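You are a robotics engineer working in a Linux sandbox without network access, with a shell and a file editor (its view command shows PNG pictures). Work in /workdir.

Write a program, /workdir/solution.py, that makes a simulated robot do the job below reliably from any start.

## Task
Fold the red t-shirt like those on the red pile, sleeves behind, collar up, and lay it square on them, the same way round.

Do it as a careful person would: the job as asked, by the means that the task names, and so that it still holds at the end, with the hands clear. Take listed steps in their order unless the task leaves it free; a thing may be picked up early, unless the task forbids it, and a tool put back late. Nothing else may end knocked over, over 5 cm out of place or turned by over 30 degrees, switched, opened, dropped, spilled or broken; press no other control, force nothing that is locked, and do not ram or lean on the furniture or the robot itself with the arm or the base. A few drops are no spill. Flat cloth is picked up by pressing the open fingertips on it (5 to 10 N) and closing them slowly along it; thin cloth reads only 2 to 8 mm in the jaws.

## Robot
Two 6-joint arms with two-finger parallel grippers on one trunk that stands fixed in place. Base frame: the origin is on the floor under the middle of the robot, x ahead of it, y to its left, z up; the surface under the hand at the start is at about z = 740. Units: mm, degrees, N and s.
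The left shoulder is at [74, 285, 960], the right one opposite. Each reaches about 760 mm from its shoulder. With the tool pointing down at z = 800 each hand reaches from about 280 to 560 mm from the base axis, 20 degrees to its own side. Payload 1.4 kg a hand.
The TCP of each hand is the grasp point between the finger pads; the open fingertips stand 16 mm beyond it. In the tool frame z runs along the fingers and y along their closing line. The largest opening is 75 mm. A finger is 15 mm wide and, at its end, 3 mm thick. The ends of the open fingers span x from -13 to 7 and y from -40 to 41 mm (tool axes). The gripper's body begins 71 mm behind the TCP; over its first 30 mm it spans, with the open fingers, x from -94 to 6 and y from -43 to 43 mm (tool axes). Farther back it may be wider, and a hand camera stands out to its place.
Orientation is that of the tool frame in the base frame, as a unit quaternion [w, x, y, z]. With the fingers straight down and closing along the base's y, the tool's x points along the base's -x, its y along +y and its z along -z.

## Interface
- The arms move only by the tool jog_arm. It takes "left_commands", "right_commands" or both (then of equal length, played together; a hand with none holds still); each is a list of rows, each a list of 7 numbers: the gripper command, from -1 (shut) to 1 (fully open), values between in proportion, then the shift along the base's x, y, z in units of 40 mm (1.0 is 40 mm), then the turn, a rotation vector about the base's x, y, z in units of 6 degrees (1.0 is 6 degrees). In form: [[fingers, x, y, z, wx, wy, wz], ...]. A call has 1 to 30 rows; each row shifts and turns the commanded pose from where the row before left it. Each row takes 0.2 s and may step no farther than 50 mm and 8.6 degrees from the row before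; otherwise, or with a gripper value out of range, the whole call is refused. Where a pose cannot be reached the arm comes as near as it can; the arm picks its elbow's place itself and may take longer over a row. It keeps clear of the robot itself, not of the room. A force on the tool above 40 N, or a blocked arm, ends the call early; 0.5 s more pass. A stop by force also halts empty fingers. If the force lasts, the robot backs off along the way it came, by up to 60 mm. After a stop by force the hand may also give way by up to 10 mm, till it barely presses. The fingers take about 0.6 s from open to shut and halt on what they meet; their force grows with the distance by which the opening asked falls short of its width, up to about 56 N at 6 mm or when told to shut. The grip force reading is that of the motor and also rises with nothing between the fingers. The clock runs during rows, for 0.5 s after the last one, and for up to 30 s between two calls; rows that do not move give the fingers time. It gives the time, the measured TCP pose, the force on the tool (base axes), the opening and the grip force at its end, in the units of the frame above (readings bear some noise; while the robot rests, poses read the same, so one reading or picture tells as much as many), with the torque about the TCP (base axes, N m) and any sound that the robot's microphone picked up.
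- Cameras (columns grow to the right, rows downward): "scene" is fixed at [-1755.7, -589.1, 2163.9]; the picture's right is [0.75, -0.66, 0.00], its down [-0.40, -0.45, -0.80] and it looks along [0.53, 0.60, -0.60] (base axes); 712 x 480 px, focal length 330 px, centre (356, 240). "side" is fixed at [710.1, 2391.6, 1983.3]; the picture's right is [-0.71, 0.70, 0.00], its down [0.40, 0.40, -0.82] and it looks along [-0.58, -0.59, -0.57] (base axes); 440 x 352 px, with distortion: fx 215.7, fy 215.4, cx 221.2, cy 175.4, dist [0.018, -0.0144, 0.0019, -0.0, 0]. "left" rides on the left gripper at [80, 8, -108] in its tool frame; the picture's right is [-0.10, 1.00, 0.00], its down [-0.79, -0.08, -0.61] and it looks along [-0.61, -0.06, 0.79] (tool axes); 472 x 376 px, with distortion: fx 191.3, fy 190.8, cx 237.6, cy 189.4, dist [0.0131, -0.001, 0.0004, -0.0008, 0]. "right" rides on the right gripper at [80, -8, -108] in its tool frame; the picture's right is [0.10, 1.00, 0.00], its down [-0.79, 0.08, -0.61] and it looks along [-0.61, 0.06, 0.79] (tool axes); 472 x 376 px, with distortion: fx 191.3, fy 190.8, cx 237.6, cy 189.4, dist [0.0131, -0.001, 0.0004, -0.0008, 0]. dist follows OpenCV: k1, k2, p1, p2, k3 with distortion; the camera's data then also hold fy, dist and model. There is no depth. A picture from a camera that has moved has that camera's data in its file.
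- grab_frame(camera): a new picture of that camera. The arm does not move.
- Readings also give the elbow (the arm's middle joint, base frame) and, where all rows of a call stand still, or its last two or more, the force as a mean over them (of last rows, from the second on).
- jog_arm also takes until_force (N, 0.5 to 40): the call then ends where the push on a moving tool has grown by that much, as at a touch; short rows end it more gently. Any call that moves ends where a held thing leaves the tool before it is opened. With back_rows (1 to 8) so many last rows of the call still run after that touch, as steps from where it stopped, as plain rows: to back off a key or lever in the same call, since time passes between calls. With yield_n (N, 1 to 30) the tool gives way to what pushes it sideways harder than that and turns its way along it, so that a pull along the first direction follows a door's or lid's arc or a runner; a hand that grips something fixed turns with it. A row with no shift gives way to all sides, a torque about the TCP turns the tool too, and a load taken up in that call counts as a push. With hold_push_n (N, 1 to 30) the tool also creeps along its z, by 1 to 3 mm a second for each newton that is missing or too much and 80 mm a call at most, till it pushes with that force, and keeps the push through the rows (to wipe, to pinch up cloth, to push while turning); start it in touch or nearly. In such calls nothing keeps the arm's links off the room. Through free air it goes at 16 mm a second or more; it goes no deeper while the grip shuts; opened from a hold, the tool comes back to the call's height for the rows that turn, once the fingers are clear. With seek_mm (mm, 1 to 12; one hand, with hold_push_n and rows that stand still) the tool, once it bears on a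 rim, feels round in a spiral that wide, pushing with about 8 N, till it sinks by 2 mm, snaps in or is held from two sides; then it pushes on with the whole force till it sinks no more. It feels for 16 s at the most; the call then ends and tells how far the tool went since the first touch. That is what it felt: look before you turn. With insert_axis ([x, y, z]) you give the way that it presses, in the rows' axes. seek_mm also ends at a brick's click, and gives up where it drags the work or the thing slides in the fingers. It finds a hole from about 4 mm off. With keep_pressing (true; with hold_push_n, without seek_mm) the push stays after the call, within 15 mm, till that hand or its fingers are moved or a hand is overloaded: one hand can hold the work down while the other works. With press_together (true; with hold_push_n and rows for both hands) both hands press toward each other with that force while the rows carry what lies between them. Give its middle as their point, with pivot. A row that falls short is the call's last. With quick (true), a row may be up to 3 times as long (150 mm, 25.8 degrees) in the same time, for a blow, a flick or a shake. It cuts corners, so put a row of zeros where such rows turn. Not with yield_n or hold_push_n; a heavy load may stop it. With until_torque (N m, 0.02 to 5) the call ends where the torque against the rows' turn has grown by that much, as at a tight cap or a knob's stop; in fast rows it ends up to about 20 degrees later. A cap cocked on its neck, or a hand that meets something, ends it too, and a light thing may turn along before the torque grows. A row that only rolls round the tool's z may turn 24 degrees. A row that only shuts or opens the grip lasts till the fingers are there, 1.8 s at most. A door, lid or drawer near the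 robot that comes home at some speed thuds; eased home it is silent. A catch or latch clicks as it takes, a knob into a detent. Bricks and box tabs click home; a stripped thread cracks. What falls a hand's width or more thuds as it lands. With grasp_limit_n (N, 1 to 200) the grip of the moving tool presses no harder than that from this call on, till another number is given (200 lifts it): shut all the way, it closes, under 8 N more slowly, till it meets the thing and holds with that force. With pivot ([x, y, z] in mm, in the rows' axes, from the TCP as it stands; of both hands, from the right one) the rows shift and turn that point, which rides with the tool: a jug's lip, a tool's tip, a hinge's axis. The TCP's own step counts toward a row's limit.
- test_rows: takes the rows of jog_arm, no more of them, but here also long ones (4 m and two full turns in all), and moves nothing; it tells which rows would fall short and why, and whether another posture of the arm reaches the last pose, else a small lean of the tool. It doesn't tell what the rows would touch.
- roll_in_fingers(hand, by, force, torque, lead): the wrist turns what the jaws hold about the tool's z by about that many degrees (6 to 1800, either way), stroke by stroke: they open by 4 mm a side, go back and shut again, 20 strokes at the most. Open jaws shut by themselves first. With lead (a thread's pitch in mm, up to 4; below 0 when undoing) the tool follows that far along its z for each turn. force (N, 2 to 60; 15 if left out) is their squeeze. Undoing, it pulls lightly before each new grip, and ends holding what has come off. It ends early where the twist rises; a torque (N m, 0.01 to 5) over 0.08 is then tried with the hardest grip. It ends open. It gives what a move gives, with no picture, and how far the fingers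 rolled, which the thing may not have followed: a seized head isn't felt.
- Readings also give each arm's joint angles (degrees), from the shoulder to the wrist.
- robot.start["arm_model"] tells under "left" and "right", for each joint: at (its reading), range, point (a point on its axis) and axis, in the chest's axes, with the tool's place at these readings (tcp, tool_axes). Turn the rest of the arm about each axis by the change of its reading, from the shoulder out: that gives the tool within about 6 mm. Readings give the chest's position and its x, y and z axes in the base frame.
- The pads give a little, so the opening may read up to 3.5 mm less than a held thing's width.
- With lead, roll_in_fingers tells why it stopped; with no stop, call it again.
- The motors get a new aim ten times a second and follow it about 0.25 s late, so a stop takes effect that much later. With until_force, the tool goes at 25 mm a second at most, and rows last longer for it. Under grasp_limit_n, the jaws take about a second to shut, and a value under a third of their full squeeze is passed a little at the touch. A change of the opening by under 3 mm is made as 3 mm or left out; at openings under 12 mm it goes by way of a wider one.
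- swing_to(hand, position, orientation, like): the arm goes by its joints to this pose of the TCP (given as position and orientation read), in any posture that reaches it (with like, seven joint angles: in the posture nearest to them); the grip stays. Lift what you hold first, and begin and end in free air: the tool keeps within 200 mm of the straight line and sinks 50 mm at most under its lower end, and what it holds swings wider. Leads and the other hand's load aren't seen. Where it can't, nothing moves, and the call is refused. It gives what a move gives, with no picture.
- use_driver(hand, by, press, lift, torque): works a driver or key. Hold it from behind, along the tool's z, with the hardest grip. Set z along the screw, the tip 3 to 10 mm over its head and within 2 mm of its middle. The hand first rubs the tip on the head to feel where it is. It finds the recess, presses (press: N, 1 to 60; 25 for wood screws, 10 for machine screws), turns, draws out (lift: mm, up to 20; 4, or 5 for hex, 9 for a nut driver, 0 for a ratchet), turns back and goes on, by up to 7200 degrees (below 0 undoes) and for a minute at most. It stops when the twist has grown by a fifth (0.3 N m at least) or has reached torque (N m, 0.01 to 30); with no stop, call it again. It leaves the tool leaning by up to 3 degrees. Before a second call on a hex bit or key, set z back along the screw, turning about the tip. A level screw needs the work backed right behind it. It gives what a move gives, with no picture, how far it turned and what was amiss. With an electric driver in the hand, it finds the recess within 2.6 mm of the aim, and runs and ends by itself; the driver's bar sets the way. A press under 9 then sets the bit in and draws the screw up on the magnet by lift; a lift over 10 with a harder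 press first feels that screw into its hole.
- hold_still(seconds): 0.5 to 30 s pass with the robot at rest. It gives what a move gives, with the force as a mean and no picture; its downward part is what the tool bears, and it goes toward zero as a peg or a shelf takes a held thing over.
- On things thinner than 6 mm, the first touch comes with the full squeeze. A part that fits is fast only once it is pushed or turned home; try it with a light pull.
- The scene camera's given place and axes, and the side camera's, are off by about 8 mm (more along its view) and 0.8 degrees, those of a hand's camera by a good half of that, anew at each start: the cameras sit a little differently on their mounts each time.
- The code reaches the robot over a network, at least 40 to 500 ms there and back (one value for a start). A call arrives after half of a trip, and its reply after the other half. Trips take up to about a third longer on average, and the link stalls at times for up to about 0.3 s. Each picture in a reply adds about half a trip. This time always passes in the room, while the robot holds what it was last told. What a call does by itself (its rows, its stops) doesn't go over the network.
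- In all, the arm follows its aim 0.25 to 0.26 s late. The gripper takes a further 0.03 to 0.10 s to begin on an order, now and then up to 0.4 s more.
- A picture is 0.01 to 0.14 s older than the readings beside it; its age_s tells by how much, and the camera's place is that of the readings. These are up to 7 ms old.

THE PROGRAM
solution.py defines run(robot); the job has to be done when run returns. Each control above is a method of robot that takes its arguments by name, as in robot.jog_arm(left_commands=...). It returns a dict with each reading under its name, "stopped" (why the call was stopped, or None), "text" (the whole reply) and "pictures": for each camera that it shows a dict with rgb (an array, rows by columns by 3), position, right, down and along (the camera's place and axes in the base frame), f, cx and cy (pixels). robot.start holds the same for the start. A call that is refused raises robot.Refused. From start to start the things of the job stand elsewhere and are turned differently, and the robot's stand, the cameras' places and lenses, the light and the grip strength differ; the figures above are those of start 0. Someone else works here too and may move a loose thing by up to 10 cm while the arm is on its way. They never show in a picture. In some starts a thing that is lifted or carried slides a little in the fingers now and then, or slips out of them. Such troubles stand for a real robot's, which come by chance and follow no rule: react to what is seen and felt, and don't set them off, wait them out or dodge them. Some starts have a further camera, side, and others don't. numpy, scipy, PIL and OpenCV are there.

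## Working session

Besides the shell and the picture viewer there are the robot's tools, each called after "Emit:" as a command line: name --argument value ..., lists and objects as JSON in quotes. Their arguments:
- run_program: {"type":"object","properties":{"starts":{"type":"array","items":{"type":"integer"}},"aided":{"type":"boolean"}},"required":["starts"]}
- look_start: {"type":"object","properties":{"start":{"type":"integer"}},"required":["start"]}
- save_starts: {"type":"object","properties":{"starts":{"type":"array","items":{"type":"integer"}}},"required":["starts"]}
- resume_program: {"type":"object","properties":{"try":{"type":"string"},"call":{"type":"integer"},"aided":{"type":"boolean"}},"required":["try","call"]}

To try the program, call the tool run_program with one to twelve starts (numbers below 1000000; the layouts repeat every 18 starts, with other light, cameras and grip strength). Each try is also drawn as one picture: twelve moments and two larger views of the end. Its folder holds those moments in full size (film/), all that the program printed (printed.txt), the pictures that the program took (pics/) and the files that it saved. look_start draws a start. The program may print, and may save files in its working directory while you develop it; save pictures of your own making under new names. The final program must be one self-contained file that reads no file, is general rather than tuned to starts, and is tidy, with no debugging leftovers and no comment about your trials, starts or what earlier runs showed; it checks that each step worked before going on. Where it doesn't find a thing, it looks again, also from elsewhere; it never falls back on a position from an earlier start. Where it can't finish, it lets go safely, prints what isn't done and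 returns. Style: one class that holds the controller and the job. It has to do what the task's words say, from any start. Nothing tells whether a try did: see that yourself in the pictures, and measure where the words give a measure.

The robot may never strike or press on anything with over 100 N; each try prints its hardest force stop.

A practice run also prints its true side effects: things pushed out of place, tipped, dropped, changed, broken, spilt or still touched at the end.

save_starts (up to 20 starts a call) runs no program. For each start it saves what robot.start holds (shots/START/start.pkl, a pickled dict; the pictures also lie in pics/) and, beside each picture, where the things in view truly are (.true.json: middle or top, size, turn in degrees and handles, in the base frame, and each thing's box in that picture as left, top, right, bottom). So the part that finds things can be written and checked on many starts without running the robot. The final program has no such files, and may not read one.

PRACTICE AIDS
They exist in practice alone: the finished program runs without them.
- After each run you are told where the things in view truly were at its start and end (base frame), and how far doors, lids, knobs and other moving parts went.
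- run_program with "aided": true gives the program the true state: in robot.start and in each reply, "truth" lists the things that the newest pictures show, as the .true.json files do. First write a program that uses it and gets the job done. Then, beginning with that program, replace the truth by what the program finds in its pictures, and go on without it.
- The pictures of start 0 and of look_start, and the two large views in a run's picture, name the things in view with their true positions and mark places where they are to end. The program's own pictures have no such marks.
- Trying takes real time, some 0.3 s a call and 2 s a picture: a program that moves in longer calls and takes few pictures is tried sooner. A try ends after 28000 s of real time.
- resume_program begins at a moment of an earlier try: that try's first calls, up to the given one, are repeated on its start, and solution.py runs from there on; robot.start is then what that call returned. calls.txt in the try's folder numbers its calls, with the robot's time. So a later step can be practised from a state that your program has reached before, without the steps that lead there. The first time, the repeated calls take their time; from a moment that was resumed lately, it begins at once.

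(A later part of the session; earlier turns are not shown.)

```bash
cd /workdir; cat src/a_geo.py src/b_see.py
```

```text
"""Folds a red t-shirt like those on the red pile and lays it on them.

The shirt is spread out face up, its lower half is folded under, and its sides are folded under as it
is let down on the pile. That takes both hands, so the pile is slid into their reach and back again.

Lengths are in mm, in the robot's base frame. Headings, yaws and leans are in degrees.
Pairs of values hold the left hand's first.
"""
import cv2
import numpy as np
from scipy import ndimage
from scipy.spatial.transform import Rotation

HANDS = ("left", "right")
UP = np.array([0.0, 0.0, 1.0])
TABLE = 740.0                   # height of the table top
PILE_TOP = TABLE + 36           # height of the pile's outline ...
FULL_PILE_TOP = PILE_TOP + 16   # ... and with the shirt on it
FINGERTIP = 16.0                # the fingertips stand this far beyond the TCP
JOINTS = [0, 1, 3, 4, 5, 6]     # the six real joints among the seven readings

# Where both hands can work: the halved shirt lies on the left, and the pile is slid up beside it.
# A folded shirt's "foot" is the middle of its near edge.
SHIRT_Y = 240.0
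WORK_HEADING = -5.0
WORK_PLACE = {"foot": np.array([290.0, -180.0, 0.0]), "heading": WORK_HEADING}

# The hem fold: its distance below the print, and the hands' way to their last place as (ahead, height).
BELOW_PRINT = 68.0
HEM_PATH = [(420, 385), (418, 345), (392, 305), (358, 268), (285, 228), (200, 178), (112, 110), (50, 52),
            (18, 18), (0, 0)]

# The side folds: where the hands pinch the halved shirt, and how wide they open for it.
PINCH_AHEAD = (16, 275)         # from its near edge
PINCH_ASIDE = (116, 90)         # from its middle line to the inner fingertip
PINCH_GAP = (56, 72)

# The hands' way over the pile, as (left of its middle line, height above it, twist of their line).
LOWERING = [(-55, 549, 16), (-55, 470, 14), (-37, 387, 10), (3, 325, 7)]
LEFTWARD = [(73, 287, 6), (143, 275, 5), (200, 275, 5)]
RIGHTWARD = [(140, 269, 0), (100, 247, 0), (54, 164, 0), (22, 95, 0), (0, 56, 0), (-55, 42, 0),
             (-110, 32, 0), (-115, 22, 0)]


# ---------------------------------------------------------------- geometry

def vec(*values):
    return np.array(values, float)


def unit(vector):
    return vector / np.linalg.norm(vector)


def rotation(vector):
    return cv2.Rodrigues(np.asarray(vector, float))[0]


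def rotation_vector(matrix):
    return Rotation.from_matrix(matrix).as_rotvec()


def axes_of(heading):
    """The level unit vectors along a heading and to the left of it."""
    c, s = np.cos(np.radians(heading)), np.sin(np.radians(heading))
    return vec(c, s, 0), vec(-s, c, 0)


def heading_of(vector):
    return np.degrees(np.arctan2(vector[1], vector[0]))


def at_height(point, z):
    return vec(point[0], point[1], z)


def bar(middle, length, heading=0.0):
    """The ends, left one first, of a level line that lies across the heading."""
    return middle + np.outer([0.5, -0.5], length * axes_of(heading)[1])


def middle_of(pile):
    return pile["foot"] + 184 * axes_of(pile["heading"])[0]


def tool_axes(yaw, lean=0.0, toward=None):
    """Fingers down and closing across the yaw, then leant so that they point `toward`."""
    across = axes_of(yaw if toward is None else toward)[1]
    return rotation(-np.radians(lean) * across) @ rotation(np.radians(yaw) * UP) @ np.diag([-1.0, 1, -1])


# -------------------------------------------------------------- kinematics

def read_arm(start, hand):
    model = start["arm_model"][hand]
    chest, frame = np.array(start["chest position"]), np.array(start["chest axes"]).T
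    limits = np.array(model["range"])[JOINTS] + [4, -4]
    limits[2, 0] = 30       # a straighter elbow is close to singular
    axes = np.array(model["axis"])[JOINTS] @ frame.T
    return {"at": np.radians(model["at"])[JOINTS],
            "limits": np.radians(limits).T,
            "points": np.array(model["point"])[JOINTS] @ frame.T + chest,
            "axes": axes / np.linalg.norm(axes, axis=1)[:, None],
            "tcp": frame @ model["tcp"] + chest,
            "tool": Rotation.from_matrix(frame @ np.array(model["tool_axes"]).T).as_matrix()}


def forward(arm, joints):
    """The tool's place and axes, and the joints' points and axes, at these joint angles."""
    turn, shift, points, axes = np.eye(3), np.zeros(3), [], []
    for point, axis, angle in zip(arm["points"], arm["axes"], joints - arm["at"]):
        points.append(turn @ point + shift)
        axes.append(turn @ axis)
        turn = turn @ rotation(axis * angle)
        shift = points[-1] - turn @ point
    return turn @ arm["tcp"] + shift, turn @ arm["tool"], np.array(points), np.array(axes)


def inverse(arm, place, axes, joints):
    """Joint angles that reach the place, with the tool's axes as near as the limits allow."""
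    weight = 10.0
    joints = np.clip(joints, *arm["limits"])
    for _ in range(40):
        now, now_axes, points, hinges = forward(arm, joints)
        error = np.r_[place - now, weight * rotation_vector(axes @ now_axes.T)]
        jacobian = np.vstack([np.cross(hinges, now - points).T, weight * hinges.T])
        damping = 20 + 30 * np.linalg.norm(error[:3])
        free, step = np.ones(6, bool), np.zeros(6)
        for _ in range(4):
            part = jacobian[:, free]
            rest = error - jacobian[:, ~free] @ step[~free]
            step[free] = np.linalg.solve(part.T @ part + damping * np.eye(free.sum()), part.T @ rest)
            allowed = np.clip(joints + step, *arm["limits"]) - joints
            blocked, step = np.abs(allowed - step) > 1e-9, allowed
            if not blocked.any():
                break
            free &= ~blocked
        joints = joints + step * min(1, 0.4 / max(np.abs(step).max(), 1e-9))
        if np.abs(step).max() < 1e-3:
            break
    return joints


def joint_errors(arm, joints):
    """Matrix from an arm's 18 error terms (offset, sag, backlash) to its joints' errors."""
    place, axes, points, hinges = forward(arm, joints)
    links = [(1, 1.2, (points[1] + points[2]) / 2), (2, 1.0, (points[2] + points[3]) / 2),
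             (4, 0.5, points[4]), (5, 0.8, place - 110 * axes[:, 2])]
    torque = sum(0.0098 * mass * (np.cross(UP, centre - points) * hinges).sum(1) * (np.arange(6) <= last)
                 for last, mass, centre in links)
    return np.hstack([np.eye(6), np.diag(torque), np.diag(np.tanh(torque / 0.08))])


def camera_errors(arm, joints, camera):
    """Matrix from those terms and the mount's six to the turn and shift of the hand's camera."""
    _, axes, points, hinges = forward(arm, joints)
    jacobian = np.vstack([hinges.T, np.cross(hinges, camera["position"] - points).T])
    return np.hstack([jacobian @ joint_errors(arm, joints), np.kron(np.eye(2), axes)])


# ---------------------------------------------------------------- pictures

def corrected(camera, error):
    turn = rotation(error[:3])
    return {**camera, "position": camera["position"] + error[3:],
            **{name: turn @ camera[name] for name in ("right", "down", "along")}}


def sample(camera, image, points):
    """The image's values where the camera sees the points; zero outside the picture."""
    rays = (points - camera["position"]).astype("f4")
    depth = np.maximum(rays @ np.float32(camera["along"]), 1)
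    x, y = rays @ np.float32(camera["right"]) / depth, rays @ np.float32(camera["down"]) / depth
    k1, k2, p1, p2, k3 = camera.get("dist", (0, 0, 0, 0, 0))
    r2 = np.minimum(x * x + y * y, 4)
    gain = 1 + r2 * (k1 + r2 * (k2 + r2 * k3))
    column = camera["cx"] + camera["f"] * (x * gain + 2 * p1 * x * y + p2 * (r2 + 2 * x * x))
    row = camera["cy"] + camera.get("fy", camera["f"]) * (y * gain + 2 * p2 * x * y + p1 * (r2 + 2 * y * y))
    return cv2.remap(image, (column - 0.5).astype("f4"), (row - 0.5).astype("f4"), cv2.INTER_LINEAR)


def grown(mask, by):
    return cv2.dilate(mask.astype("u1"), np.ones((2 * by + 1, 2 * by + 1))) > 0


def colour_layers(rgb):
    """Per pixel: redness (0 to 1), log brightness, is bare wood, is not hidden by the robot."""
    log = np.log(rgb.astype("f4") + 6)
    smooth = cv2.GaussianBlur(log, (0, 0), 1)
    warm, yellow, bright = smooth[..., 0] - smooth[..., 1], smooth[..., 1] - smooth[..., 2], smooth.mean(2)
    red = warm > 0.55
    likely = ~red & (yellow > 0.17) & (bright > 4.3)
    if not likely.any():
        likely = np.ones_like(red)
    warm0, yellow0, bright0 = (np.median(layer[likely]) for layer in (warm, yellow, bright))
    wood = (np.abs(warm - warm0) < 0.11) & (np.abs(yellow - yellow0) < 0.15) & (bright > bright0 - 0.55)
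    rim = grown(red, 3) & (bright > bright0 - 1) & (warm > warm0 - 0.05)
    robot = grown((warm < warm0 - 0.03) & (yellow < yellow0 - 0.12) & (bright < bright0 - 0.45), 3)
    known = red | wood | rim & grown(wood, 4)
    return np.dstack([np.clip((warm - 0.3) / 0.5, 0, 1), log.mean(2), ~grown(~wood, 1), known & ~robot]).astype("f4")


def table_features(camera, layers, points, blur, grain_weight):
    """The cloth's outline and the wood's grain as one camera sees them on the table, and their weights."""
    def soften(image, sigma=blur):
        return cv2.GaussianBlur(image, (0, 0), sigma)

    rays = (points - camera["position"]).astype("f4")
    distance = np.linalg.norm(rays, axis=2)
    quality = np.clip(-rays[..., 2] / distance * (400 / distance) ** 2, 0, 1)
    cloth, table = sample(camera, layers, points + 7 * UP), sample(camera, layers, points)
    known = soften(cloth[..., 3])
    outline = soften(cloth[..., 0] * cloth[..., 3]) / (known + 1e-3)
    wood = (table[..., 2] > 0.99).astype("f4")
    shade, bare = table[..., 1] * wood, soften(wood)
    grain = soften(shade) / (bare + 1e-3) - soften(shade, 4 * blur) / (soften(wood, 4 * blur) + 1e-3)
    weights = [np.clip(5 * known - 4, 0, 1) * (0.15 if grain_weight else 1),
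               np.clip(5 * bare - 4, 0, 1) * grain_weight]
    return [outline / 0.12, grain / 0.012], quality * np.array(weights), rays


def disagreement(value, weight, rays, cell):
    """Normal matrix and gradient, by each camera's turn and shift, of how the cameras differ on a feature."""
    def mean(images):
        return (images * weight).sum(0) / (weight.sum(0) + 1e-6)

    weight = weight / (1 + (value - mean(value)) ** 2)
    slope_x, slope_y = (mean(slope) for slope in np.gradient(value, cell, axis=(1, 2)))
    used = ((weight > 0.02).sum(0) > 1) & (np.hypot(slope_x, slope_y) > 0.01)
    slope, residual = np.c_[slope_x[used], slope_y[used]], value - mean(value)
    normal, gradient, weighted = np.zeros((6 * len(rays), 6 * len(rays))), np.zeros(6 * len(rays)), []
    for n, ray in enumerate(rays[:, used]):
        pull = np.c_[slope, -(slope * ray[:, :2]).sum(1) / ray[:, 2]]
        jacobian, block = -np.c_[np.cross(ray, pull), pull].astype(float), slice(6 * n, 6 * n + 6)
        weighted.append(jacobian * weight[n][used][:, None])
        normal[block, block] = weighted[-1].T @ jacobian
        gradient[block] = weighted[-1].T @ residual[n][used]
    weighted = np.hstack(weighted)
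    return normal - weighted.T @ (weighted / (weight.sum(0)[used][:, None] + 1e-6)), gradient


def fit_errors(cameras, design, spread):
    """The error terms with which all cameras agree on the table (Gauss-Newton, coarse to fine).

    design[n] takes the terms to the turn and shift of camera n; spread holds their likely sizes.
    """
    layers = [colour_layers(camera["rgb"]) for camera in cameras]
    terms, flat = np.zeros(len(spread)), np.vstack(design)
    for cell, blur, grain_weight in [(10, 24, 0)] * 3 + [(6, 12, 0)] * 3 + [(4, 6, 0.3)] * 3 + [(3, 3, 1)] * 4:
        points = np.dstack(np.broadcast_arrays(*np.ogrid[230:860:cell, -700:600:cell], TABLE))
        views = [table_features(corrected(camera, rows @ terms), layer, points, blur / cell, grain_weight)
                 for camera, layer, rows in zip(cameras, layers, design)]
        values, weights, rays = (np.array(part, "f4") for part in zip(*views))
        features = [disagreement(values[:, n], weights[:, n], rays, cell) for n in (0, 1)]
        normal, gradient = (sum(parts) * (cell / blur) ** 2 / 12 for parts in zip(*features))
        terms -= 1.3 * np.linalg.solve(flat.T @ normal @ flat + np.diag(spread ** -2.0),
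                                       flat.T @ gradient + terms / spread ** 2)
    return terms


# ------------------------------------------------------- shapes on the table

CELL = 2.0
GRID = np.dstack(np.broadcast_arrays(*np.ogrid[100:940:CELL, -900:760:CELL], 0.0))


def red_map(cameras, height):
    """Which cells of the grid look red at this height; near and steep views count the most."""
    points = GRID + height * UP
    total, weight = 0, 1e-9
    for camera in cameras:
        seen = sample(camera, colour_layers(camera["rgb"]), points)
        rays = (points - camera["position"]) / 400
        quality = (rays[..., 2] ** 2 / (rays ** 2).sum(2) ** 2) ** 2 * (seen[..., 3] > 0.99)
        total, weight = total + quality * seen[..., 0], weight + quality
    return ndimage.binary_opening(cv2.GaussianBlur(total / weight, (0, 0), 0.7) > 0.5, np.ones((2, 2)))


def red_shapes(cameras, height, span=(-np.inf, np.inf)):
    """The red things of this height within this span of y, each with its outline, its area and its print.

    Things that touch are parted at the narrow place between them.
    """
    def filled(cells):
        return ndimage.binary_fill_holes(ndimage.binary_closing(cells, np.ones((13, 13))))

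    red = red_map(cameras, height)
    cloth = filled(red) & filled(red_map(cameras, TABLE + 4)) & (GRID[..., 1] > span[0]) & (GRID[..., 1] < span[1])
    cores = ndimage.label(ndimage.distance_transform_edt(cloth) * CELL > 45)[0]
    cores, count = ndimage.label((cores > 0) & (np.bincount(cores.ravel())[cores] * CELL ** 2 > 1200))
    owner = cloth * cores[tuple(ndimage.distance_transform_edt(cores == 0, return_indices=True)[1])]
    shapes = []
    for mask in (ndimage.binary_propagation(cores == n, mask=owner == n) for n in range(1, count + 1)):
        if mask.sum() * CELL ** 2 > 15000:
            edge = max(cv2.findContours(mask.astype("u1"), cv2.RETR_EXTERNAL, cv2.CHAIN_APPROX_NONE)[0], key=len)
            pale = ndimage.binary_erosion(mask, iterations=3) & ~red
            patches = ndimage.label(grown(pale, 5))[0] * pale
            largest = pale & (patches == np.bincount(patches[pale], minlength=1).argmax())
            shapes.append({"outline": evenly(GRID[edge[::-1, 0, 1], edge[::-1, 0, 0], :2]),
                           "area": GRID[mask][:, :2], "print": GRID[largest][:, :2]})
    return shapes


def middle_y(shape):
    return shape["area"][:, 1].mean()


def shows_print(shape):
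    return len(shape["print"]) * CELL ** 2 >= 1200


def evenly(outline):
    """A closed outline, smoothed, running anticlockwise with a point every millimetre."""
    outline = ndimage.gaussian_filter1d(outline, 1.0, axis=0, mode="wrap")
    closed = np.vstack([outline, outline[:1]])
    if (closed[:-1, 0] * closed[1:, 1] - closed[1:, 0] * closed[:-1, 1]).sum() < 0:
        closed = closed[::-1]
    along = np.r_[0, np.cumsum(np.linalg.norm(np.diff(closed, axis=0), axis=1))]
    return np.stack([np.interp(np.arange(along[-1]), along, column) for column in closed.T], 1)


def bends(outline, span):
    """How far the outline turns at each point, judged over this span; corners that jut out are positive."""
    before, after = outline - np.roll(outline, span, 0), np.roll(outline, -span, 0) - outline
    return np.degrees(np.arctan2(before[:, 0] * after[:, 1] - before[:, 1] * after[:, 0], (before * after).sum(1)))


def corners(outline, span, least):
    """Indices of the corners that turn by at least this much."""
    bend = bends(outline, span)
    return np.flatnonzero((bend == ndimage.maximum_filter1d(bend, 2 * span - 1, mode="wrap")) & (bend > least))


def edge_from(outline, index, first, last):
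    """Middle, direction (away from the index) and roughness of the outline between these offsets."""
    points = outline[(index + np.linspace(first, last, 30).astype(int)) % len(outline)]
    middle = points.mean(0)
    _, spread, directions = np.linalg.svd(points - middle)
    return middle, directions[0] * np.sign(directions[0] @ (points[-1] - points[0])), spread[1] / 30 ** 0.5


def crossing(point, direction, other, other_direction):
    return point + direction * np.linalg.solve(np.c_[direction, -other_direction], other - point)[0]


def hem_corners(shape):
    """The hem's corners in a heap, each as (corner, way along the hem, way along the side seam); else None.

    One forms the heap's long tip; the other is the square corner about a hem's width from it.
    """
    outline, middle = shape["outline"], shape["area"].mean(0)
    tip = outline[np.argmax(np.linalg.norm(outline - middle, axis=1))]
    found = []
    for index in corners(outline, 24, 50):
        to_tip = tip - outline[index]
        distance = np.linalg.norm(to_tip)
        edges = [edge_from(outline, index, 10 * way, 45 * way) for way in (1, -1)]
        hem, seam = sorted(edges, key=lambda edge: -edge[1] @ to_tip)
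        if 280 < distance < 470 and abs(hem[1] @ seam[1]) < 0.6 and hem[1] @ to_tip > 0.8 * distance:
            misfit = hem[2] + seam[2] + abs(distance - 370) / 40
            found.append((misfit, crossing(*hem[:2], *seam[:2]), hem[1], seam[1]))
    if not found:
        return None
    square = min(found, key=lambda entry: entry[0])[1:]
    outward = unit(tip - middle)
    sideways = vec(-outward[1], outward[0])
    way = np.sign(sideways @ (square[0] - middle))
    near_tip = np.linalg.norm(outline - tip, axis=1) < 90
    index = np.argmax(np.where(near_tip, outline @ (outward + 0.8 * way * sideways), -np.inf))
    point, seam, _ = edge_from(outline, index, 12 * way, 90 * way)
    hem = way * vec(-seam[1], seam[0])
    end = np.percentile((outline[near_tip & ((outline - point) @ hem < 22)] - point) @ seam, 10)
    return (point + end * seam, hem, seam), square


def rectangle(shape, clear_to=np.inf):
    """A folded shirt's heading (judged from its outline up to this y), foot, width and length."""
    outline = shape["outline"]
    clear = outline[:, 1] < max(clear_to, outline[:, 1].min() + 100)
    steps = (np.roll(outline, -10, 0) - np.roll(outline, 10, 0))[clear]
    angles = np.arctan2(steps[:, 1], steps[:, 0])
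    mean = np.exp(4j * angles).mean()
    for _ in range(3):
        agrees = np.cos(4 * angles - np.angle(mean)) > 0.8
        mean = np.exp(4j * angles[agrees]).mean()
    heading = np.degrees(np.angle(mean)) / 4
    along, left = axes_of(heading)
    ahead, aside = outline @ along[:2], outline @ left[:2]

    def sides(values, others):
        inner = np.abs(others - (others.max() + others.min()) / 2) < 0.35 * np.ptp(others)
        low = values < (values.max() + values.min()) / 2
        return np.median(values[inner & low]), np.median(values[inner & ~low])

    near, (right_side, left_side) = sides(ahead, aside)[0], sides(aside, ahead)
    return {"heading": heading, "foot": near * along + (left_side + right_side) / 2 * left,
            "width": left_side - right_side, "length": ahead.max() - near}


def extent(shape, point, way):
    """The two places (lowest first) where the line through the point along `way` leaves the shape."""
    offsets = shape["outline"] - point[:2]
    along = offsets[np.abs(offsets @ vec(-way[1], way[0])) < 12] @ way[:2]
    return np.median(along[along < along.mean()]), np.median(along[along > along.mean()])


def collar_tips(shape, along, left):
    """The two tips of the collar, left one first, at the far end of a shirt that lies face up; else None."""
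    outline = shape["outline"]
    bend, ahead, aside = bends(outline, 14), outline @ along[:2], (outline - shape["print"].mean(0)) @ left[:2]
    tips = [index for index in corners(outline, 14, 18) if ahead[index] > ahead.max() - 70]
    pairs = []
    for a in tips:
        for b in tips:
            misfit = abs(aside[a] - aside[b] - 138) + abs(ahead[a] - ahead[b]) / 2 + abs(aside[a] + aside[b]) / 4
            if misfit < 50:
                pairs.append((misfit - (bend[a] + bend[b]) / 4, a, b))
    return outline[list(min(pairs)[1:])] if pairs else None


def collar_is_flat(shape):
    """Waves in the shoulders hide the collar's tips or draw them together."""
    tips = collar_tips(shape, *axes_of(rectangle(shape)["heading"]))
    return tips is not None and np.linalg.norm(tips[0] - tips[1]) > 137


def print_start(shape, along):
    """Where the print begins, measured along this direction."""
    return np.percentile(shape["print"] @ along[:2], 3)


def stage_of(shape):
    """How the shirt lies: "spread" or "halved" (both face up, collar away from the robot), or in a "heap"."""
    box = rectangle(shape)
    if not shows_print(shape) or abs(box["heading"]) > 20:
        return "heap"
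    along, left = axes_of(box["heading"])
    below_print = print_start(shape, along) - box["foot"] @ along
    low, high = extent(shape, at_height(shape["print"].mean(0), 0) - 55 * along, left)
    if min(-low, high) > 150 and 15 < below_print < 110 and 320 < box["length"] < 410:
        return "halved"
    return "spread" if min(-low, high) > 150 and 220 < below_print < 400 else "heap"


def still_there(cameras, shape, height):
    """Whether these close pictures show the shape's edge where it was."""
    outline = shape["outline"]
    steps = (np.roll(outline, -8, 0) - np.roll(outline, 8, 0))[::8]
    outward = 14 * steps[:, ::-1] * [1, -1] / np.linalg.norm(steps, axis=1)[:, None]
    points = np.insert([outline[::8] - outward, outline[::8] + outward], 2, height, axis=2)
    votes = []
    for camera in cameras:
        inside, outside = sample(camera, colour_layers(camera["rgb"]), points)
        rays = points[1] - camera["position"]
        clear = (inside[:, 3] > 0.99) & (outside[:, 3] > 0.99) & (-rays[:, 2] > 0.55 * np.linalg.norm(rays, axis=1))
        votes += list(((inside[:, 0] > 0.5) & (outside[:, 0] < 0.5))[clear])
    return len(votes) < 10 or np.mean(votes) > 0.4


def stacking_fault(shape, pile):
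    """What is amiss with the shirt that lies on top in this shape, given the pile as it was before; else None."""
    axes = np.array(axes_of(pile["heading"]))[:, :2].T
    ahead, aside = ((shape["outline"] - pile["foot"][:2]) @ axes).T
    if not shows_print(shape):
        return "it does not lie face up"
    if abs(((shape["print"].mean(0) - pile["foot"][:2]) @ axes)[1]) > 25:
        return "it does not lie in the middle of the pile"
    if max(np.abs(aside).max() - pile["width"] / 2, -ahead.min(), ahead.max() - pile["length"]) > 30:
        return "it sticks out over the pile"
    return None
```

```bash
cd /workdir; cat src/c_ctl.py
```

```text
# ------------------------------------------------------ controller and job

class ShirtFolder:
    """Moves both hands, measures what the hand cameras see, and does the job step by step.

    A pose is (the fingertips' point, the tool's axes). A stop is a dict with a pose for one hand or for
    each and, if wanted, a finger "gap", a "pace" (mm a row) and a least number of "rows".
    """

    def __init__(self, robot):
        self.robot, self.state = robot, robot.start
        self.troubles = (RuntimeError, ValueError, robot.Refused)
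        self.arms = {hand: read_arm(robot.start, hand) for hand in HANDS}
        self.errors = {hand: np.zeros(24) for hand in HANDS}
        self.gaps = {hand: self.state[f"{hand}_gripper_width"] for hand in HANDS}
        self.sent, self.aims = {}, {}       # each hand's commanded pose, and the true joint angles that it stands for
        self.holding = ()                   # the hands that should have cloth in them
        self.home = self.pile = None        # where the pile belongs, and where it was last seen
        self.start_from_readings()

    # ---- readings

    def joints(self, hand):
        return np.radians(self.state[f"{hand}_joint angles"])[JOINTS]

    def joint_error(self, hand, joints):
        return joint_errors(self.arms[hand], joints) @ self.errors[hand][:18]

    def true_joints(self, hand):
        return self.joints(hand) + self.joint_error(hand, self.joints(hand))

    def start_from_readings(self):
        for hand in HANDS:
            turn = Rotation.from_quat(np.roll(self.state[f"{hand}_orientation"], -1))
            self.sent[hand] = np.array(self.state[f"{hand}_position"]), turn.as_matrix()
            self.aims[hand] = self.true_joints(hand)

    def fingertips(self, hand, joints=None):
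        """The pose at these true joint angles (left out: now)."""
        place, axes = forward(self.arms[hand], self.true_joints(hand) if joints is None else joints)[:2]
        return place + FINGERTIP * axes[:, 2], axes

    def aimed(self, hand):
        return self.fingertips(hand, self.aims[hand])

    def lag(self, hand):
        return np.array(self.state[f"{hand}_position"]) - self.sent[hand][0]

    def has_cloth(self, hand, least=0.5):
        return least < self.state[f"{hand}_gripper_width"] < 15

    # ---- poses

    def bearing(self, hand, point):
        return heading_of(point - self.arms[hand]["points"][0])

    def solve(self, hand, point, axes, joints=None):
        if joints is None:
            joints = np.radians([-self.bearing(hand, point), 20, 90, 50, 90, 0])
        return inverse(self.arms[hand], point - FINGERTIP * axes[:, 2], axes, joints)

    def reaches(self, hand, point, axes, slack=0.03):
        got, got_axes = self.fingertips(hand, self.solve(hand, point, axes))
        return np.linalg.norm(got - point) < 1 and np.linalg.norm(rotation_vector(got_axes @ axes.T)) < slack

    def pose(self, hand, point, yaw, least_lean=0):
        """A pose at the point, leant away from the shoulder as little as it takes."""
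        point = np.asarray(point, float)
        for lean in range(least_lean, 126, 5):
            axes = tool_axes(yaw, lean, self.bearing(hand, point))
            if self.reaches(hand, point, axes):
                break
        return point, axes

    def pinch_pose(self, hand, point, yaw, most_lean=48):
        """A pose with both fingertips on the surface at the point, as near to upright and to the yaw as can be.

        Pressed down, the fingertips slide a little away from the shoulder. Leant further, the camera would touch.
        """
        bearing = self.bearing(hand, point)
        options = [(lean, share * (bearing - yaw))
                   for lean in range(0, most_lean + 1, 3) for share in (0, 0.15, 0.3, 0.5, 0.75, 1)]
        for lean, swing in sorted(options, key=lambda option: option[0] + abs(option[1])):
            tip = point - 5 * axes_of(bearing)[0] + 7 * np.sin(np.radians(lean)) * UP
            axes = tool_axes(yaw + swing, lean)
            if self.reaches(hand, tip - 15 * UP, axes) and self.reaches(hand, tip + 12 * UP, axes):
                return tip, axes
        return None

    def view_pose(self, hand, x, y, z=1050, yaw=0, lean=8):
        return vec(x, y, z), tool_axes(yaw, lean, self.bearing(hand, vec(x, y, z)) if yaw else 0)

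    def both(self, points, yaws, least_lean=0, **options):
        """A stop for both hands."""
        leans = np.broadcast_to(least_lean, 2)
        return {**{hand: self.pose(hand, *wanted) for hand, *wanted in zip(HANDS, points, yaws, leans)}, **options}

    def shifted(self, poses, by, **options):
        return {**{hand: (point + by, axes) for hand, (point, axes) in poses.items()}, **options}

    # ---- motion

    def plan(self, stop, hands):
        """Rows of true joint angles and finger gaps that lead from the last aim to a stop."""
        ways, count = {}, stop.get("rows", 1)
        for hand in hands:
            point, axes = self.aimed(hand)
            goal = self.fingertips(hand, self.solve(hand, *stop[hand])) if hand in stop else (point, axes)
            shift, turn = goal[0] - point, rotation_vector(goal[1] @ axes.T)
            needed = max(np.linalg.norm(shift) / stop.get("pace", 45), np.degrees(np.linalg.norm(turn)) / 7.5)
            ways[hand], count = (point, axes, shift, turn), max(count, int(np.ceil(needed)))
        rows = [{} for _ in range(count)]
        for hand, (point, axes, shift, turn) in ways.items():
            wanted = np.broadcast_to(stop.get("gap", self.gaps[hand]), 2)[HANDS.index(hand)]
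            gaps = np.linspace(self.gaps[hand], wanted if hand in stop else self.gaps[hand], count + 1)
            for n, row in enumerate(rows, 1):
                if hand in stop:
                    pose = point + shift * n / count, rotation(turn * n / count) @ axes
                    self.aims[hand] = self.solve(hand, *pose, self.aims[hand])
                row[hand] = self.aims[hand], gaps[n]
            self.gaps[hand] = gaps[-1]
        return rows

    def commands(self, row):
        """The jog_arm rows (mostly one) that take the commanded poses to a planned row."""
        steps, count = {}, 1
        for hand, (joints, gap) in row.items():
            place, axes = forward(self.arms[hand], joints - self.joint_error(hand, joints))[:2]
            shift, turn = place - self.sent[hand][0], np.degrees(rotation_vector(axes @ self.sent[hand][1].T))
            steps[hand], self.sent[hand] = (min(gap / 37.5 - 1, 1.0), shift, turn), (place, axes)
            count = max(count, 1 + int(max(np.linalg.norm(shift) / 49.5, np.linalg.norm(turn) / 8.5)))
        return [{hand: [grip, *(shift / 40 / count), *(turn / 6 / count)]
                 for hand, (grip, shift, turn) in steps.items()}] * count

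    def jog(self, rows):
        self.state = self.robot.jog_arm(**{f"{hand}_commands": [row[hand] for row in rows] for hand in rows[0]})

    def distance_to(self, row):
        return sum(np.linalg.norm(self.fingertips(hand, joints)[0] - self.fingertips(hand)[0])
                   + abs(gap - self.state[f"{hand}_gripper_width"]) for hand, (joints, gap) in row.items())

    def move(self, *stops, tries=3):
        """Go through the stops, seeing that held cloth stays held. A move that is cut short is taken up again."""
        hands = [hand for hand in HANDS if any(hand in stop for stop in stops)] or HANDS
        track = [(number, row, command) for number, stop in enumerate(stops)
                 for row in self.plan(stop, hands) for command in self.commands(row)]
        for first in range(0, len(track), 30):
            part = track[first:first + 30]
            self.jog([command for _, _, command in part])
            cut_short = self.state["stopped"] or "out of reach" in self.state["text"]
            dropped = [hand for hand in self.holding if not self.has_cloth(hand)]
            if not cut_short and not dropped:
                continue
            self.start_from_readings()
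            number, row, _ = min(part, key=lambda entry: self.distance_to(entry[1]))
            self.gaps.update({hand: gap for hand, (_, gap) in row.items()})
            if dropped:
                raise RuntimeError(f"the shirt slipped out of the {dropped[0]} hand")
            if tries == 0:
                raise RuntimeError(f"the arms were stopped: {self.state['stopped'] or 'out of reach'}")
            rest = stops[number + (not self.state["stopped"]):]
            if rest:
                self.move(*rest, tries=tries - 1)
            return

    # ---- looking

    def picture(self, hand):
        camera = self.robot.grab_frame(camera=hand)["pictures"][hand]
        return corrected(camera, camera_errors(self.arms[hand], self.joints(hand), camera) @ self.errors[hand])

    def look(self, **places):
        """Pictures from above the table, with the hands at these places (the arguments of view_pose)."""
        self.move({**{hand: self.view_pose(hand, *place) for hand, place in places.items()}, "gap": 8})
        return [self.picture(hand) for hand in places]

    def survey(self, y, height, span=(-np.inf, np.inf)):
        """The red shape nearest to this y, from views of the nearer hand; if it sees none, from other places too."""
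        hand, other = HANDS if y > 0 else HANDS[::-1]
        side, cameras = 1 if y > 0 else -1, []
        self.move({other: self.view_pose(other, 260, -side * 330, 1000)})
        for spread, reach in ((120, 408), (260, 470)):
            places = [(255, side * np.clip(abs(y) + shift, 60, 540), 1030, 0, 3) for shift in (spread, -spread)]
            cameras += [self.look(**{hand: place})[0] for place in places + [(reach, y, 1090, 0, 28)]]
            shapes = red_shapes(cameras, height, span)
            if shapes:
                return min(shapes, key=lambda shape: abs(middle_y(shape) - y))
        raise RuntimeError("no red cloth is to be seen where it should lie")

    def calibrate(self):
        """Find the joints' and the camera mounts' errors from views of the table; give those views."""
        views = [((282, 280), (282, -120)),
                 ((408, 280, 1096, 0, 28), (408, -120, 1096, 0, 28)),
                 ((520, 200, 865, -12, 15), (520, -200, 865, 12, 15)),
                 ((400, 200, 964, 80, 5), (400, -200, 964, -80, 5)),
                 ((400, 380, 844, -90, 0), (400, -200, 844, 90, 0)),
                 ((282, 130), (282, -400))]
        cameras, design = [], np.zeros((2 * len(views), 6, 48 + 12 * len(views)))
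        for left, right in views:
            for side, camera in enumerate(self.look(left=left, right=right)):
                n, hand = len(cameras), HANDS[side]
                design[n, :, 24 * side:24 * side + 24] = camera_errors(self.arms[hand], self.joints(hand), camera)
                design[n, :, 48 + 6 * n:54 + 6 * n] = np.eye(6)
                cameras.append(camera)
        offsets = [1.2, 0.7, 0.7, 1.5, 1.2, 2]
        sag = [0.01, 0.05, 0.1, 0.5, 0.5, 0.5]
        backlash = [0.01, 0.1, 0.1, 0.4, 0.4, 0.4]
        per_arm = np.r_[np.radians(offsets + sag + backlash + [0.3] * 3), [2.5] * 3]
        per_picture = np.r_[np.radians([0.15] * 3), [1.0] * 3]
        terms = fit_errors(cameras, design, np.r_[np.tile(per_arm, 2), np.tile(per_picture, len(cameras))])
        for side, hand in enumerate(HANDS):
            self.errors[hand] = terms[24 * side:24 * side + 24]
            self.aims[hand] = self.aims[hand] + self.joint_error(hand, self.aims[hand])
        return [corrected(camera, rows @ terms) for camera, rows in zip(cameras, design)]

    # ---- handling cloth

    def hover(self, poses, gap, *expected):
        """Bring the open fingers over these poses, and see that each (shape, height) still lies where it was."""
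        if not all(poses.values()):
            raise RuntimeError("the hands cannot reach the cloth")
        self.move(self.shifted(poses, 70 * UP, gap=gap))
        cameras = [self.picture(hand) for hand in HANDS if expected]
        if not all(still_there(cameras, *thing) for thing in expected):
            raise RuntimeError("the cloth has been moved")

    def pinch(self, poses, least=0.5):
        """Press the open fingertips on the cloth and close them slowly; give the points that they hold.

        Fingers that catch nothing, or less than the least thickness, spread the cloth again and press harder.
        """
        gaps, trying = [self.gaps[hand] for hand in HANDS], poses
        for attempt, depth in enumerate((15, 21, 27)):
            rows = int(max(gaps[HANDS.index(hand)] for hand in trying) / 6.5)
            if attempt == 0:
                self.move(self.shifted(poses, 12 * UP, pace=35), self.shifted(poses, -12 * UP, rows=2))
            else:
                self.move(self.shifted(trying, -12 * UP, gap=gaps, rows=rows), {"rows": 2})
            self.move(self.shifted(trying, (2 - depth) * UP), self.shifted(trying, -depth * UP, gap=0, rows=rows),
                      {"rows": 2})
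            trying = {hand: pose for hand, pose in poses.items() if not self.has_cloth(hand, least)}
            if not trying:
                break
        if not all(self.has_cloth(hand) for hand in poses):
            raise RuntimeError("the fingers did not get hold of the cloth")
        self.holding += tuple(poses)
        return np.array([self.fingertips(hand)[0] for hand in poses])

    def stretch(self):
        """Draw the hands apart until the cloth between them is taut; give their level distance."""
        (left, left_axes), (right, right_axes) = (self.aimed(hand) for hand in HANDS)
        way = unit(at_height(left - right, 0))
        for extra in range(6, 50, 6):
            self.move({"left": (left + extra * way, left_axes), "right": (right - extra * way, right_axes)})
            if (self.lag("left") - self.lag("right")) @ way < -11:
                break
        return (self.fingertips("left")[0] - self.fingertips("right")[0]) @ way

    def let_go(self, sweep=0 * UP, gap=24):
        """Open the fingers, slide them off the cloth by the sweep and draw them back."""
        poses, self.holding = {hand: self.aimed(hand) for hand in HANDS}, ()
        back = [{hand: (point + sweep + by * (UP - axes[:, 2]) / 2, axes) for hand, (point, axes) in poses.items()}
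                for by in (0, 30, 110)]
        self.move({**poses, "gap": gap}, {"rows": 2}, {**back[0], "pace": 10}, {**back[1], "pace": 20}, back[2])

    def put_down(self):
        """After a mishap: lay what a hand still holds on the table, open the fingers and lift them clear."""
        self.start_from_readings()
        self.holding = ()
        for hand, side in zip(HANDS, (1, -1)):
            if self.has_cloth(hand) and self.gaps[hand] == 0 and self.aimed(hand)[0][2] > TABLE + 100:
                ends = np.array([vec(400, 330, TABLE + 20), vec(400, -20, TABLE + 20)])
                self.move(self.both(ends + 560 * UP, (0, 0)), self.both(ends + [120, -40 * side, 300], (0, 0), pace=30),
                          self.both(ends, (0, 0), pace=30))
        self.let_go()
```

```bash
cd /workdir; cat src/d_job.py src/e_run.py
```

```text
    # ---- spreading the shirt and folding its hem under

    def spread_out(self, heap, y):
        """Hang the shirt up by its hem's corners and lay it face up around this y, the hem toward the robot."""
        found = hem_corners(heap)
        if not found:
            raise RuntimeError("the corners of the hem are not to be seen")
        (tip, hem, seam), (corner, other_hem, other_seam) = found
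        yaws = vec(heading_of(seam) + 90, heading_of(other_hem) - 90)
        poses = {"left": self.pinch_pose("left", at_height(tip + 10 * hem + 25 * seam, TABLE), yaws[0])}
        for inward, most_lean in ((11, 36), (25, 39), (35, 42), (45, 45), (52, 48)):
            point = at_height(corner + 22 * other_hem + inward * other_seam, TABLE)
            poses["right"] = self.pinch_pose("right", point, yaws[1], most_lean)
            if poses["right"]:
                break
        self.hover(poses, 38, (heap, TABLE + 4))
        held = self.pinch(poses)

        shear = 71 - inward         # the left hand holds this much farther from the hem than the right one
        drop, hanging = np.array([-shear * UP, 0 * UP]), (80, 0)
        self.move(self.both(held + [[0, -20, 150], [-40, -40, 150]], yaws + [20, 0]),
                  self.both(bar(vec(430, y, 1050), 350), (60, 10)),
                  self.both(bar(vec(400, y, 1440), 390) + drop, hanging, 90))
        width = self.stretch()
        self.move(*[self.both(bar(vec(x, y, z), width) + drop, hanging, 100, pace=30)
                    for x, z in ((520, 1430), (620, 1405), (670, 1350), (700, 1230 + shear))], {"rows": 2})

        ends, lengths = bar(vec(285, y, TABLE + 15), width) - [[0, 0, 0], [shear, 0, 0]], (430, 430 + shear)
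        self.move(*[self.both(ends + np.outer(lengths, [1 - share, 0, (1 - share ** 1.15) ** (1 / 1.15)]), hanging,
                              pace=30 if share < 0.9 else 18) for share in (0.15, 0.35, 0.6, 0.8, 0.93, 1)])
        self.let_go()

    def fold_hem(self, shirt):
        """Lift the shirt by its seams below the print and draw it down on the table, so that the hem trails under."""
        along, left = axes_of(1.3)      # the spread shirt's weave runs a little askew
        middle = at_height(shirt["print"].mean(0), TABLE)
        middle += (print_start(shirt, along) - BELOW_PRINT - middle @ along) * along
        low, high = extent(shirt, middle, left)
        poses = {hand: self.pinch_pose(hand, middle + offset * left, 90)
                 for hand, offset in zip(HANDS, (high - 16, low + 16))}
        self.hover(poses, 40, (shirt, TABLE + 5))
        held = self.pinch(poses)

        width = max(np.linalg.norm(held[0] - held[1]), 395)
        self.move(self.both(held + 160 * UP, (90, 90)), self.both(bar(vec(540, SHIRT_Y - 40, 1150), width), (80, 90)))
        ends = bar(vec(286, SHIRT_Y, TABLE + 12), self.stretch(), WORK_HEADING)
        stops = [self.both(ends + ahead * axes_of(WORK_HEADING)[0] + height * UP, (80, 90),
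                           pace=30 if ahead > 20 else 18) for ahead, height in HEM_PATH]
        self.move(stops[0], {"rows": 4}, *stops[1:])
        self.let_go()

    def smooth_shoulders(self, shirt):
        """Pinch both shoulders of the halved shirt and draw them apart."""
        heading = rectangle(shirt)["heading"]
        points = bar(at_height(shirt["print"].mean(0), TABLE) + 140 * axes_of(heading)[0], 380, heading)
        poses = {hand: self.pinch_pose(hand, point, heading) for hand, point in zip(HANDS, points)}
        self.hover(poses, 50, (shirt, TABLE + 10))
        self.pinch(poses)
        self.move(self.shifted(poses, 10 * UP, pace=15))
        self.stretch()
        self.let_go()

    # ---- sliding the pile

    def find_pile(self, y, top):
        """Measure the pile near this y. Its left side may touch the shirt, so its print gives its middle line."""
        shape = self.survey(y, top, (-np.inf, y + 200))
        pile = {**rectangle(shape, y + 90), "shape": shape, "top": top}
        if top == PILE_TOP and shows_print(shape):
            left = axes_of(pile["heading"])[1]
            pile["foot"] += (at_height(shape["print"].mean(0), 0) - pile["foot"]) @ left * left
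        if abs(pile["foot"][1] - y) > 200 or not 290 < pile["length"] < 430:
            raise RuntimeError("the pile is not to be seen where it should stand")
        self.pile = pile

    def pushing_poses(self, contacts, side):
        """Poses of the right hand against the pile's side at these (point, heading), and the fingers' gap; else None.

        The fingertips lead a little. For a far pile the fingers also lean ahead, and then stand closer together.
        """
        leads, cost, slack = ((5, 2, -1, -4), 4, 0.03) if side > 0 else ((5, 12, 20), 1.5, 0.2)
        options = [(ahead, lead) for ahead in range(0, 49, 4) for lead in leads]
        for ahead, lead in sorted(options, key=lambda option: option[0] + cost * abs(option[1] - 5)):
            gap, poses = np.clip(8 / np.sin(np.radians(ahead + 0.1)), 14, 64), []
            for point, heading in contacts:
                along, left = axes_of(heading)
                lean = rotation(np.radians(side * lead) * along) @ rotation(-np.radians(ahead) * left)
                axes = lean @ tool_axes(heading - 90 * side)
                lowest = min((axes @ [x, y * (gap / 2 + 3), 0])[2] for x in (-13, 7) for y in (-1, 1))
                poses.append((at_height(point - 7 * axes[:, 0], TABLE - lowest), axes))
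            if all(self.reaches("right", *pose, slack) for pose in (poses[1], poses[-2])):
                return poses, gap
        return None

    def push(self, travel, turn, clearance):
        """Slide the pile's middle by the travel (mostly sideways) and turn it; False if the fingers come down on it."""
        along, left = axes_of(self.pile["heading"] + turn / 2)
        side = np.sign(travel @ left)

        def contact(share, distance):
            heading = self.pile["heading"] + share * turn
            ahead, aside = axes_of(heading)
            return middle_of(self.pile) + share * travel + offset * ahead - side * distance * aside, heading

        for _ in range(8):
            # Pushed off its middle, the pile turns.
            offset = (125 ** 2 * np.radians(turn) * side - 140 * travel @ along) / abs(travel @ left)
            offset = np.clip(offset, -100, 100)
            way = [(0, clearance), (0, 160), (0.08, 132), (0.3, 132), (0.6, 132), (1, 132), (1, 165)]
            found = self.pushing_poses([contact(*place) for place in way], side)
            if found:
                break
            travel = travel + 0.12 * abs(travel @ left) * along
        else:
            raise RuntimeError("the right hand cannot reach the side of the pile")

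        (first, *strokes, last), gap = [{"right": pose} for pose in found[0]], found[1]
        self.move(self.shifted(first, 120 * UP, gap=gap), self.shifted(first, 50 * UP), {**first, "pace": 20},
                  {"rows": 1})
        if self.lag("right")[2] > 11:
            self.move(self.shifted(first, 120 * UP))
            return False
        # A far-stretched arm rises as it pushes. Pressed on the table, the fingertips stay at the lowest shirt.
        press, level = 4 + (side > 0) * 16 * np.hypot(*first["right"][1][:2, 2]), np.inf
        for stroke in strokes:
            self.move(self.shifted(stroke, -press * UP, pace=20))
            height = self.fingertips("right")[0][2]
            level = min(level, height)
            press = min(press + max(0, height - level - 3), 28)
        self.move({**last, "pace": 20}, self.shifted(last, 120 * UP))
        return True

    def move_pile(self, goal):
        """Push the pile, stroke by stroke and with a look after each, to the goal (a foot and a heading)."""
        clearance = 190
        for _ in range(8):
            along, left = axes_of(self.pile["heading"])
            travel = middle_of(goal) - middle_of(self.pile)
            sideways = abs(travel @ left)
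            if sideways < 20:
                return
            share = 1 / np.ceil(sideways / 170)
            lengthways = np.clip(1.3 * travel @ along, -sideways / 2, sideways / 2)
            travel = share * (travel @ left * left + lengthways * along)
            turn = np.clip(share * (goal["heading"] - self.pile["heading"]), -sideways / 8, sideways / 8)
            if not self.push(travel, turn, clearance):
                clearance, travel = clearance + 25, 0 * UP
            self.find_pile(self.pile["foot"][1] + travel[1], self.pile["top"])
        raise RuntimeError("the pile does not go where it is pushed")

    # ---- folding the sides under, onto the pile

    def pinch_side(self, shirt):
        """Take the halved shirt where its right side is to fold; give how far beyond its foot the left hand holds."""
        box = rectangle(shirt)
        along, left = axes_of(box["heading"])
        chest, tips = at_height(shirt["print"].mean(0), TABLE), collar_tips(shirt, along, left)
        heading = box["heading"] if tips is None else heading_of(tips.mean(0) - chest[:2])
        axis, across = axes_of(heading)

        def at_near_edge(aside):
            point = chest - aside * across
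            return point - (point - box["foot"]) @ along / (axis @ along) * axis

        aside = np.add(PINCH_ASIDE, np.divide(PINCH_GAP, 2))
        near = at_near_edge(aside[0]) + PINCH_AHEAD[0] * axis
        far = at_near_edge(0) + PINCH_AHEAD[1] * axis - aside[1] * across

        poses = {"right": self.pinch_pose("right", far, heading)}
        self.move({"left": self.view_pose("left", 280, 330, 950)})
        self.hover(poses, PINCH_GAP[1], (shirt, TABLE + 10))
        held = self.pinch(poses, least=4)[0]    # this thick with the hem, which lies below
        self.move({"right": (held + 12 * UP, tool_axes(heading + 25, 36, 60)), "pace": 10})     # room for the left
        poses = {"left": self.pinch_pose("left", near, heading + 5)}
        self.hover(poses, PINCH_GAP[0])
        return (self.pinch(poses)[0] - at_near_edge(0)) @ axis

    def fold_onto_pile(self, inset):
        """Let the hanging shirt down on the pile, first leftward, then back to the right: each side trails under."""
        heading, foot = self.pile["heading"], at_height(self.pile["foot"], PILE_TOP + 6)
        along, left = axes_of(heading)
        yaws = (heading + 5, heading)
        held = np.array([self.fingertips(hand)[0] for hand in HANDS])
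        span, pull = np.linalg.norm(held[1] - held[0]), 0

        def line(aside, height, twist, roll=0):
            """The hands' places. The shirt hangs a little toward the robot, and is shorter from the far hand."""
            middle = foot + (inset + 2 + span / 2 + 0.06 * height) * along + aside * left + height * UP
            inward = unit(roll * left - (1 - roll) * UP)
            return bar(middle, span + pull, heading - twist + 90) + np.outer([0, 5], inward)

        def low(aside, height, twist, roll=0):
            """A stop with the far hand rolled outward by this share, so that its fingers lie along the cloth."""
            near, far = line(aside, height, twist, roll)
            axes = rotation(np.radians(55 * roll) * along) @ tool_axes(heading, 20 - 8 * roll)
            return {"left": self.pose("left", near, yaws[0], 45), "right": (far, axes),
                    "pace": 25 if height > 80 else 15}

        self.move(self.both(held + [0, 20, 150], (heading + 5, heading + 25), (0, 35)),
                  self.both(line(310, 400, 10), (heading + 5, heading + 15)), self.both(line(170, 555, 16), yaws))
        taut = self.stretch()
        inset -= 1.3 * max(0, taut - span + 2)      # a shirt that has crept through the near fingers hangs ahead
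        span, pull = taut, 12
        high = [self.both(line(*place), yaws, (lean, 0), pace=25) for place, lean in zip(LOWERING, (0, 0, 0, 45))]
        self.move(high[0], {"rows": 10}, *high[1:], *[low(*place) for place in LEFTWARD], {"rows": 3})
        self.move(*[low(*place, roll=np.clip((145 - place[0]) / 200, 0, 1)) for place in RIGHTWARD])
        self.let_go(-14 * left, 16)

    # ---- the job

    def find_things(self):
        """Calibrate, and tell the shirt from the pile that stands to its right; give the shirt."""
        cameras = self.calibrate()
        for y in (None, -150, 150):
            if y is not None:
                cameras += self.look(left=(400, y + 230, 1090, 0, 20), right=(400, y - 230, 1090, 0, 20))
            flat, raised = red_shapes(cameras, TABLE + 4), red_shapes(cameras, PILE_TOP)
            if len(flat) > 1 and raised:
                self.pile = {**rectangle(min(raised, key=middle_y)), "top": PILE_TOP}
                return max(flat, key=middle_y)
        raise RuntimeError("the shirt and the pile are not both to be seen")

    def find_shirt(self, y, height):
        return self.survey(y, height, (self.pile["foot"][1] + 150, np.inf))

    def fold(self, shirt):
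        """Take the shirt on from the stage that it is in. The look after each step tells whether it worked."""
        y = max(90, self.pile["foot"][1] + 447 + 340 * max(0, np.sin(np.radians(self.pile["heading"]))))
        shirt = shirt or self.find_shirt(y, TABLE + 5)
        if stage_of(shirt) == "heap":
            self.spread_out(shirt, y)
            shirt = self.find_shirt(y, TABLE + 5)
        if stage_of(shirt) == "spread":
            self.fold_hem(shirt)
            shirt = self.find_shirt(SHIRT_Y, TABLE + 10)
        if stage_of(shirt) == "halved" and not collar_is_flat(shirt):
            self.smooth_shoulders(shirt)
            shirt = self.find_shirt(SHIRT_Y, TABLE + 10)
        if stage_of(shirt) != "halved":
            raise RuntimeError("the shirt does not lie flat and face up")
        self.find_pile(self.pile["foot"][1], PILE_TOP)
        self.home = self.home or self.pile
        self.move_pile(WORK_PLACE)
        self.fold_onto_pile(self.pinch_side(self.find_shirt(SHIRT_Y, TABLE + 10)))

    def stack_shirt(self):
        shirt = self.find_things()
        for tries_left in (3, 2, 1, 0):
            try:
                self.fold(shirt)
                break
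            except self.troubles:
                self.put_down()
                shirt = None
                if not tries_left:
                    raise
        below = {**self.home, "foot": self.pile["foot"], "heading": self.pile["heading"]}
        self.find_pile(below["foot"][1], FULL_PILE_TOP)
        fault = stacking_fault(self.pile["shape"], below)
        if fault:
            raise RuntimeError(fault)

    def return_pile(self):
        for tries_left in (2, 1, 0):
            try:
                if self.home:
                    self.move_pile(self.home)
                return
            except self.troubles:
                self.put_down()
                if not tries_left:
                    raise
                self.find_pile(self.pile["foot"][1], self.pile["top"])

    def work(self):
        for step, goal in ((self.stack_shirt, "the shirt folded neatly on the pile"),
                           (self.return_pile, "the pile back in its place")):
            try:
                step()
            except self.troubles as trouble:
                print(f"Not done: {goal} ({trouble}).")


def run(robot):
    ShirtFolder(robot).work()
```

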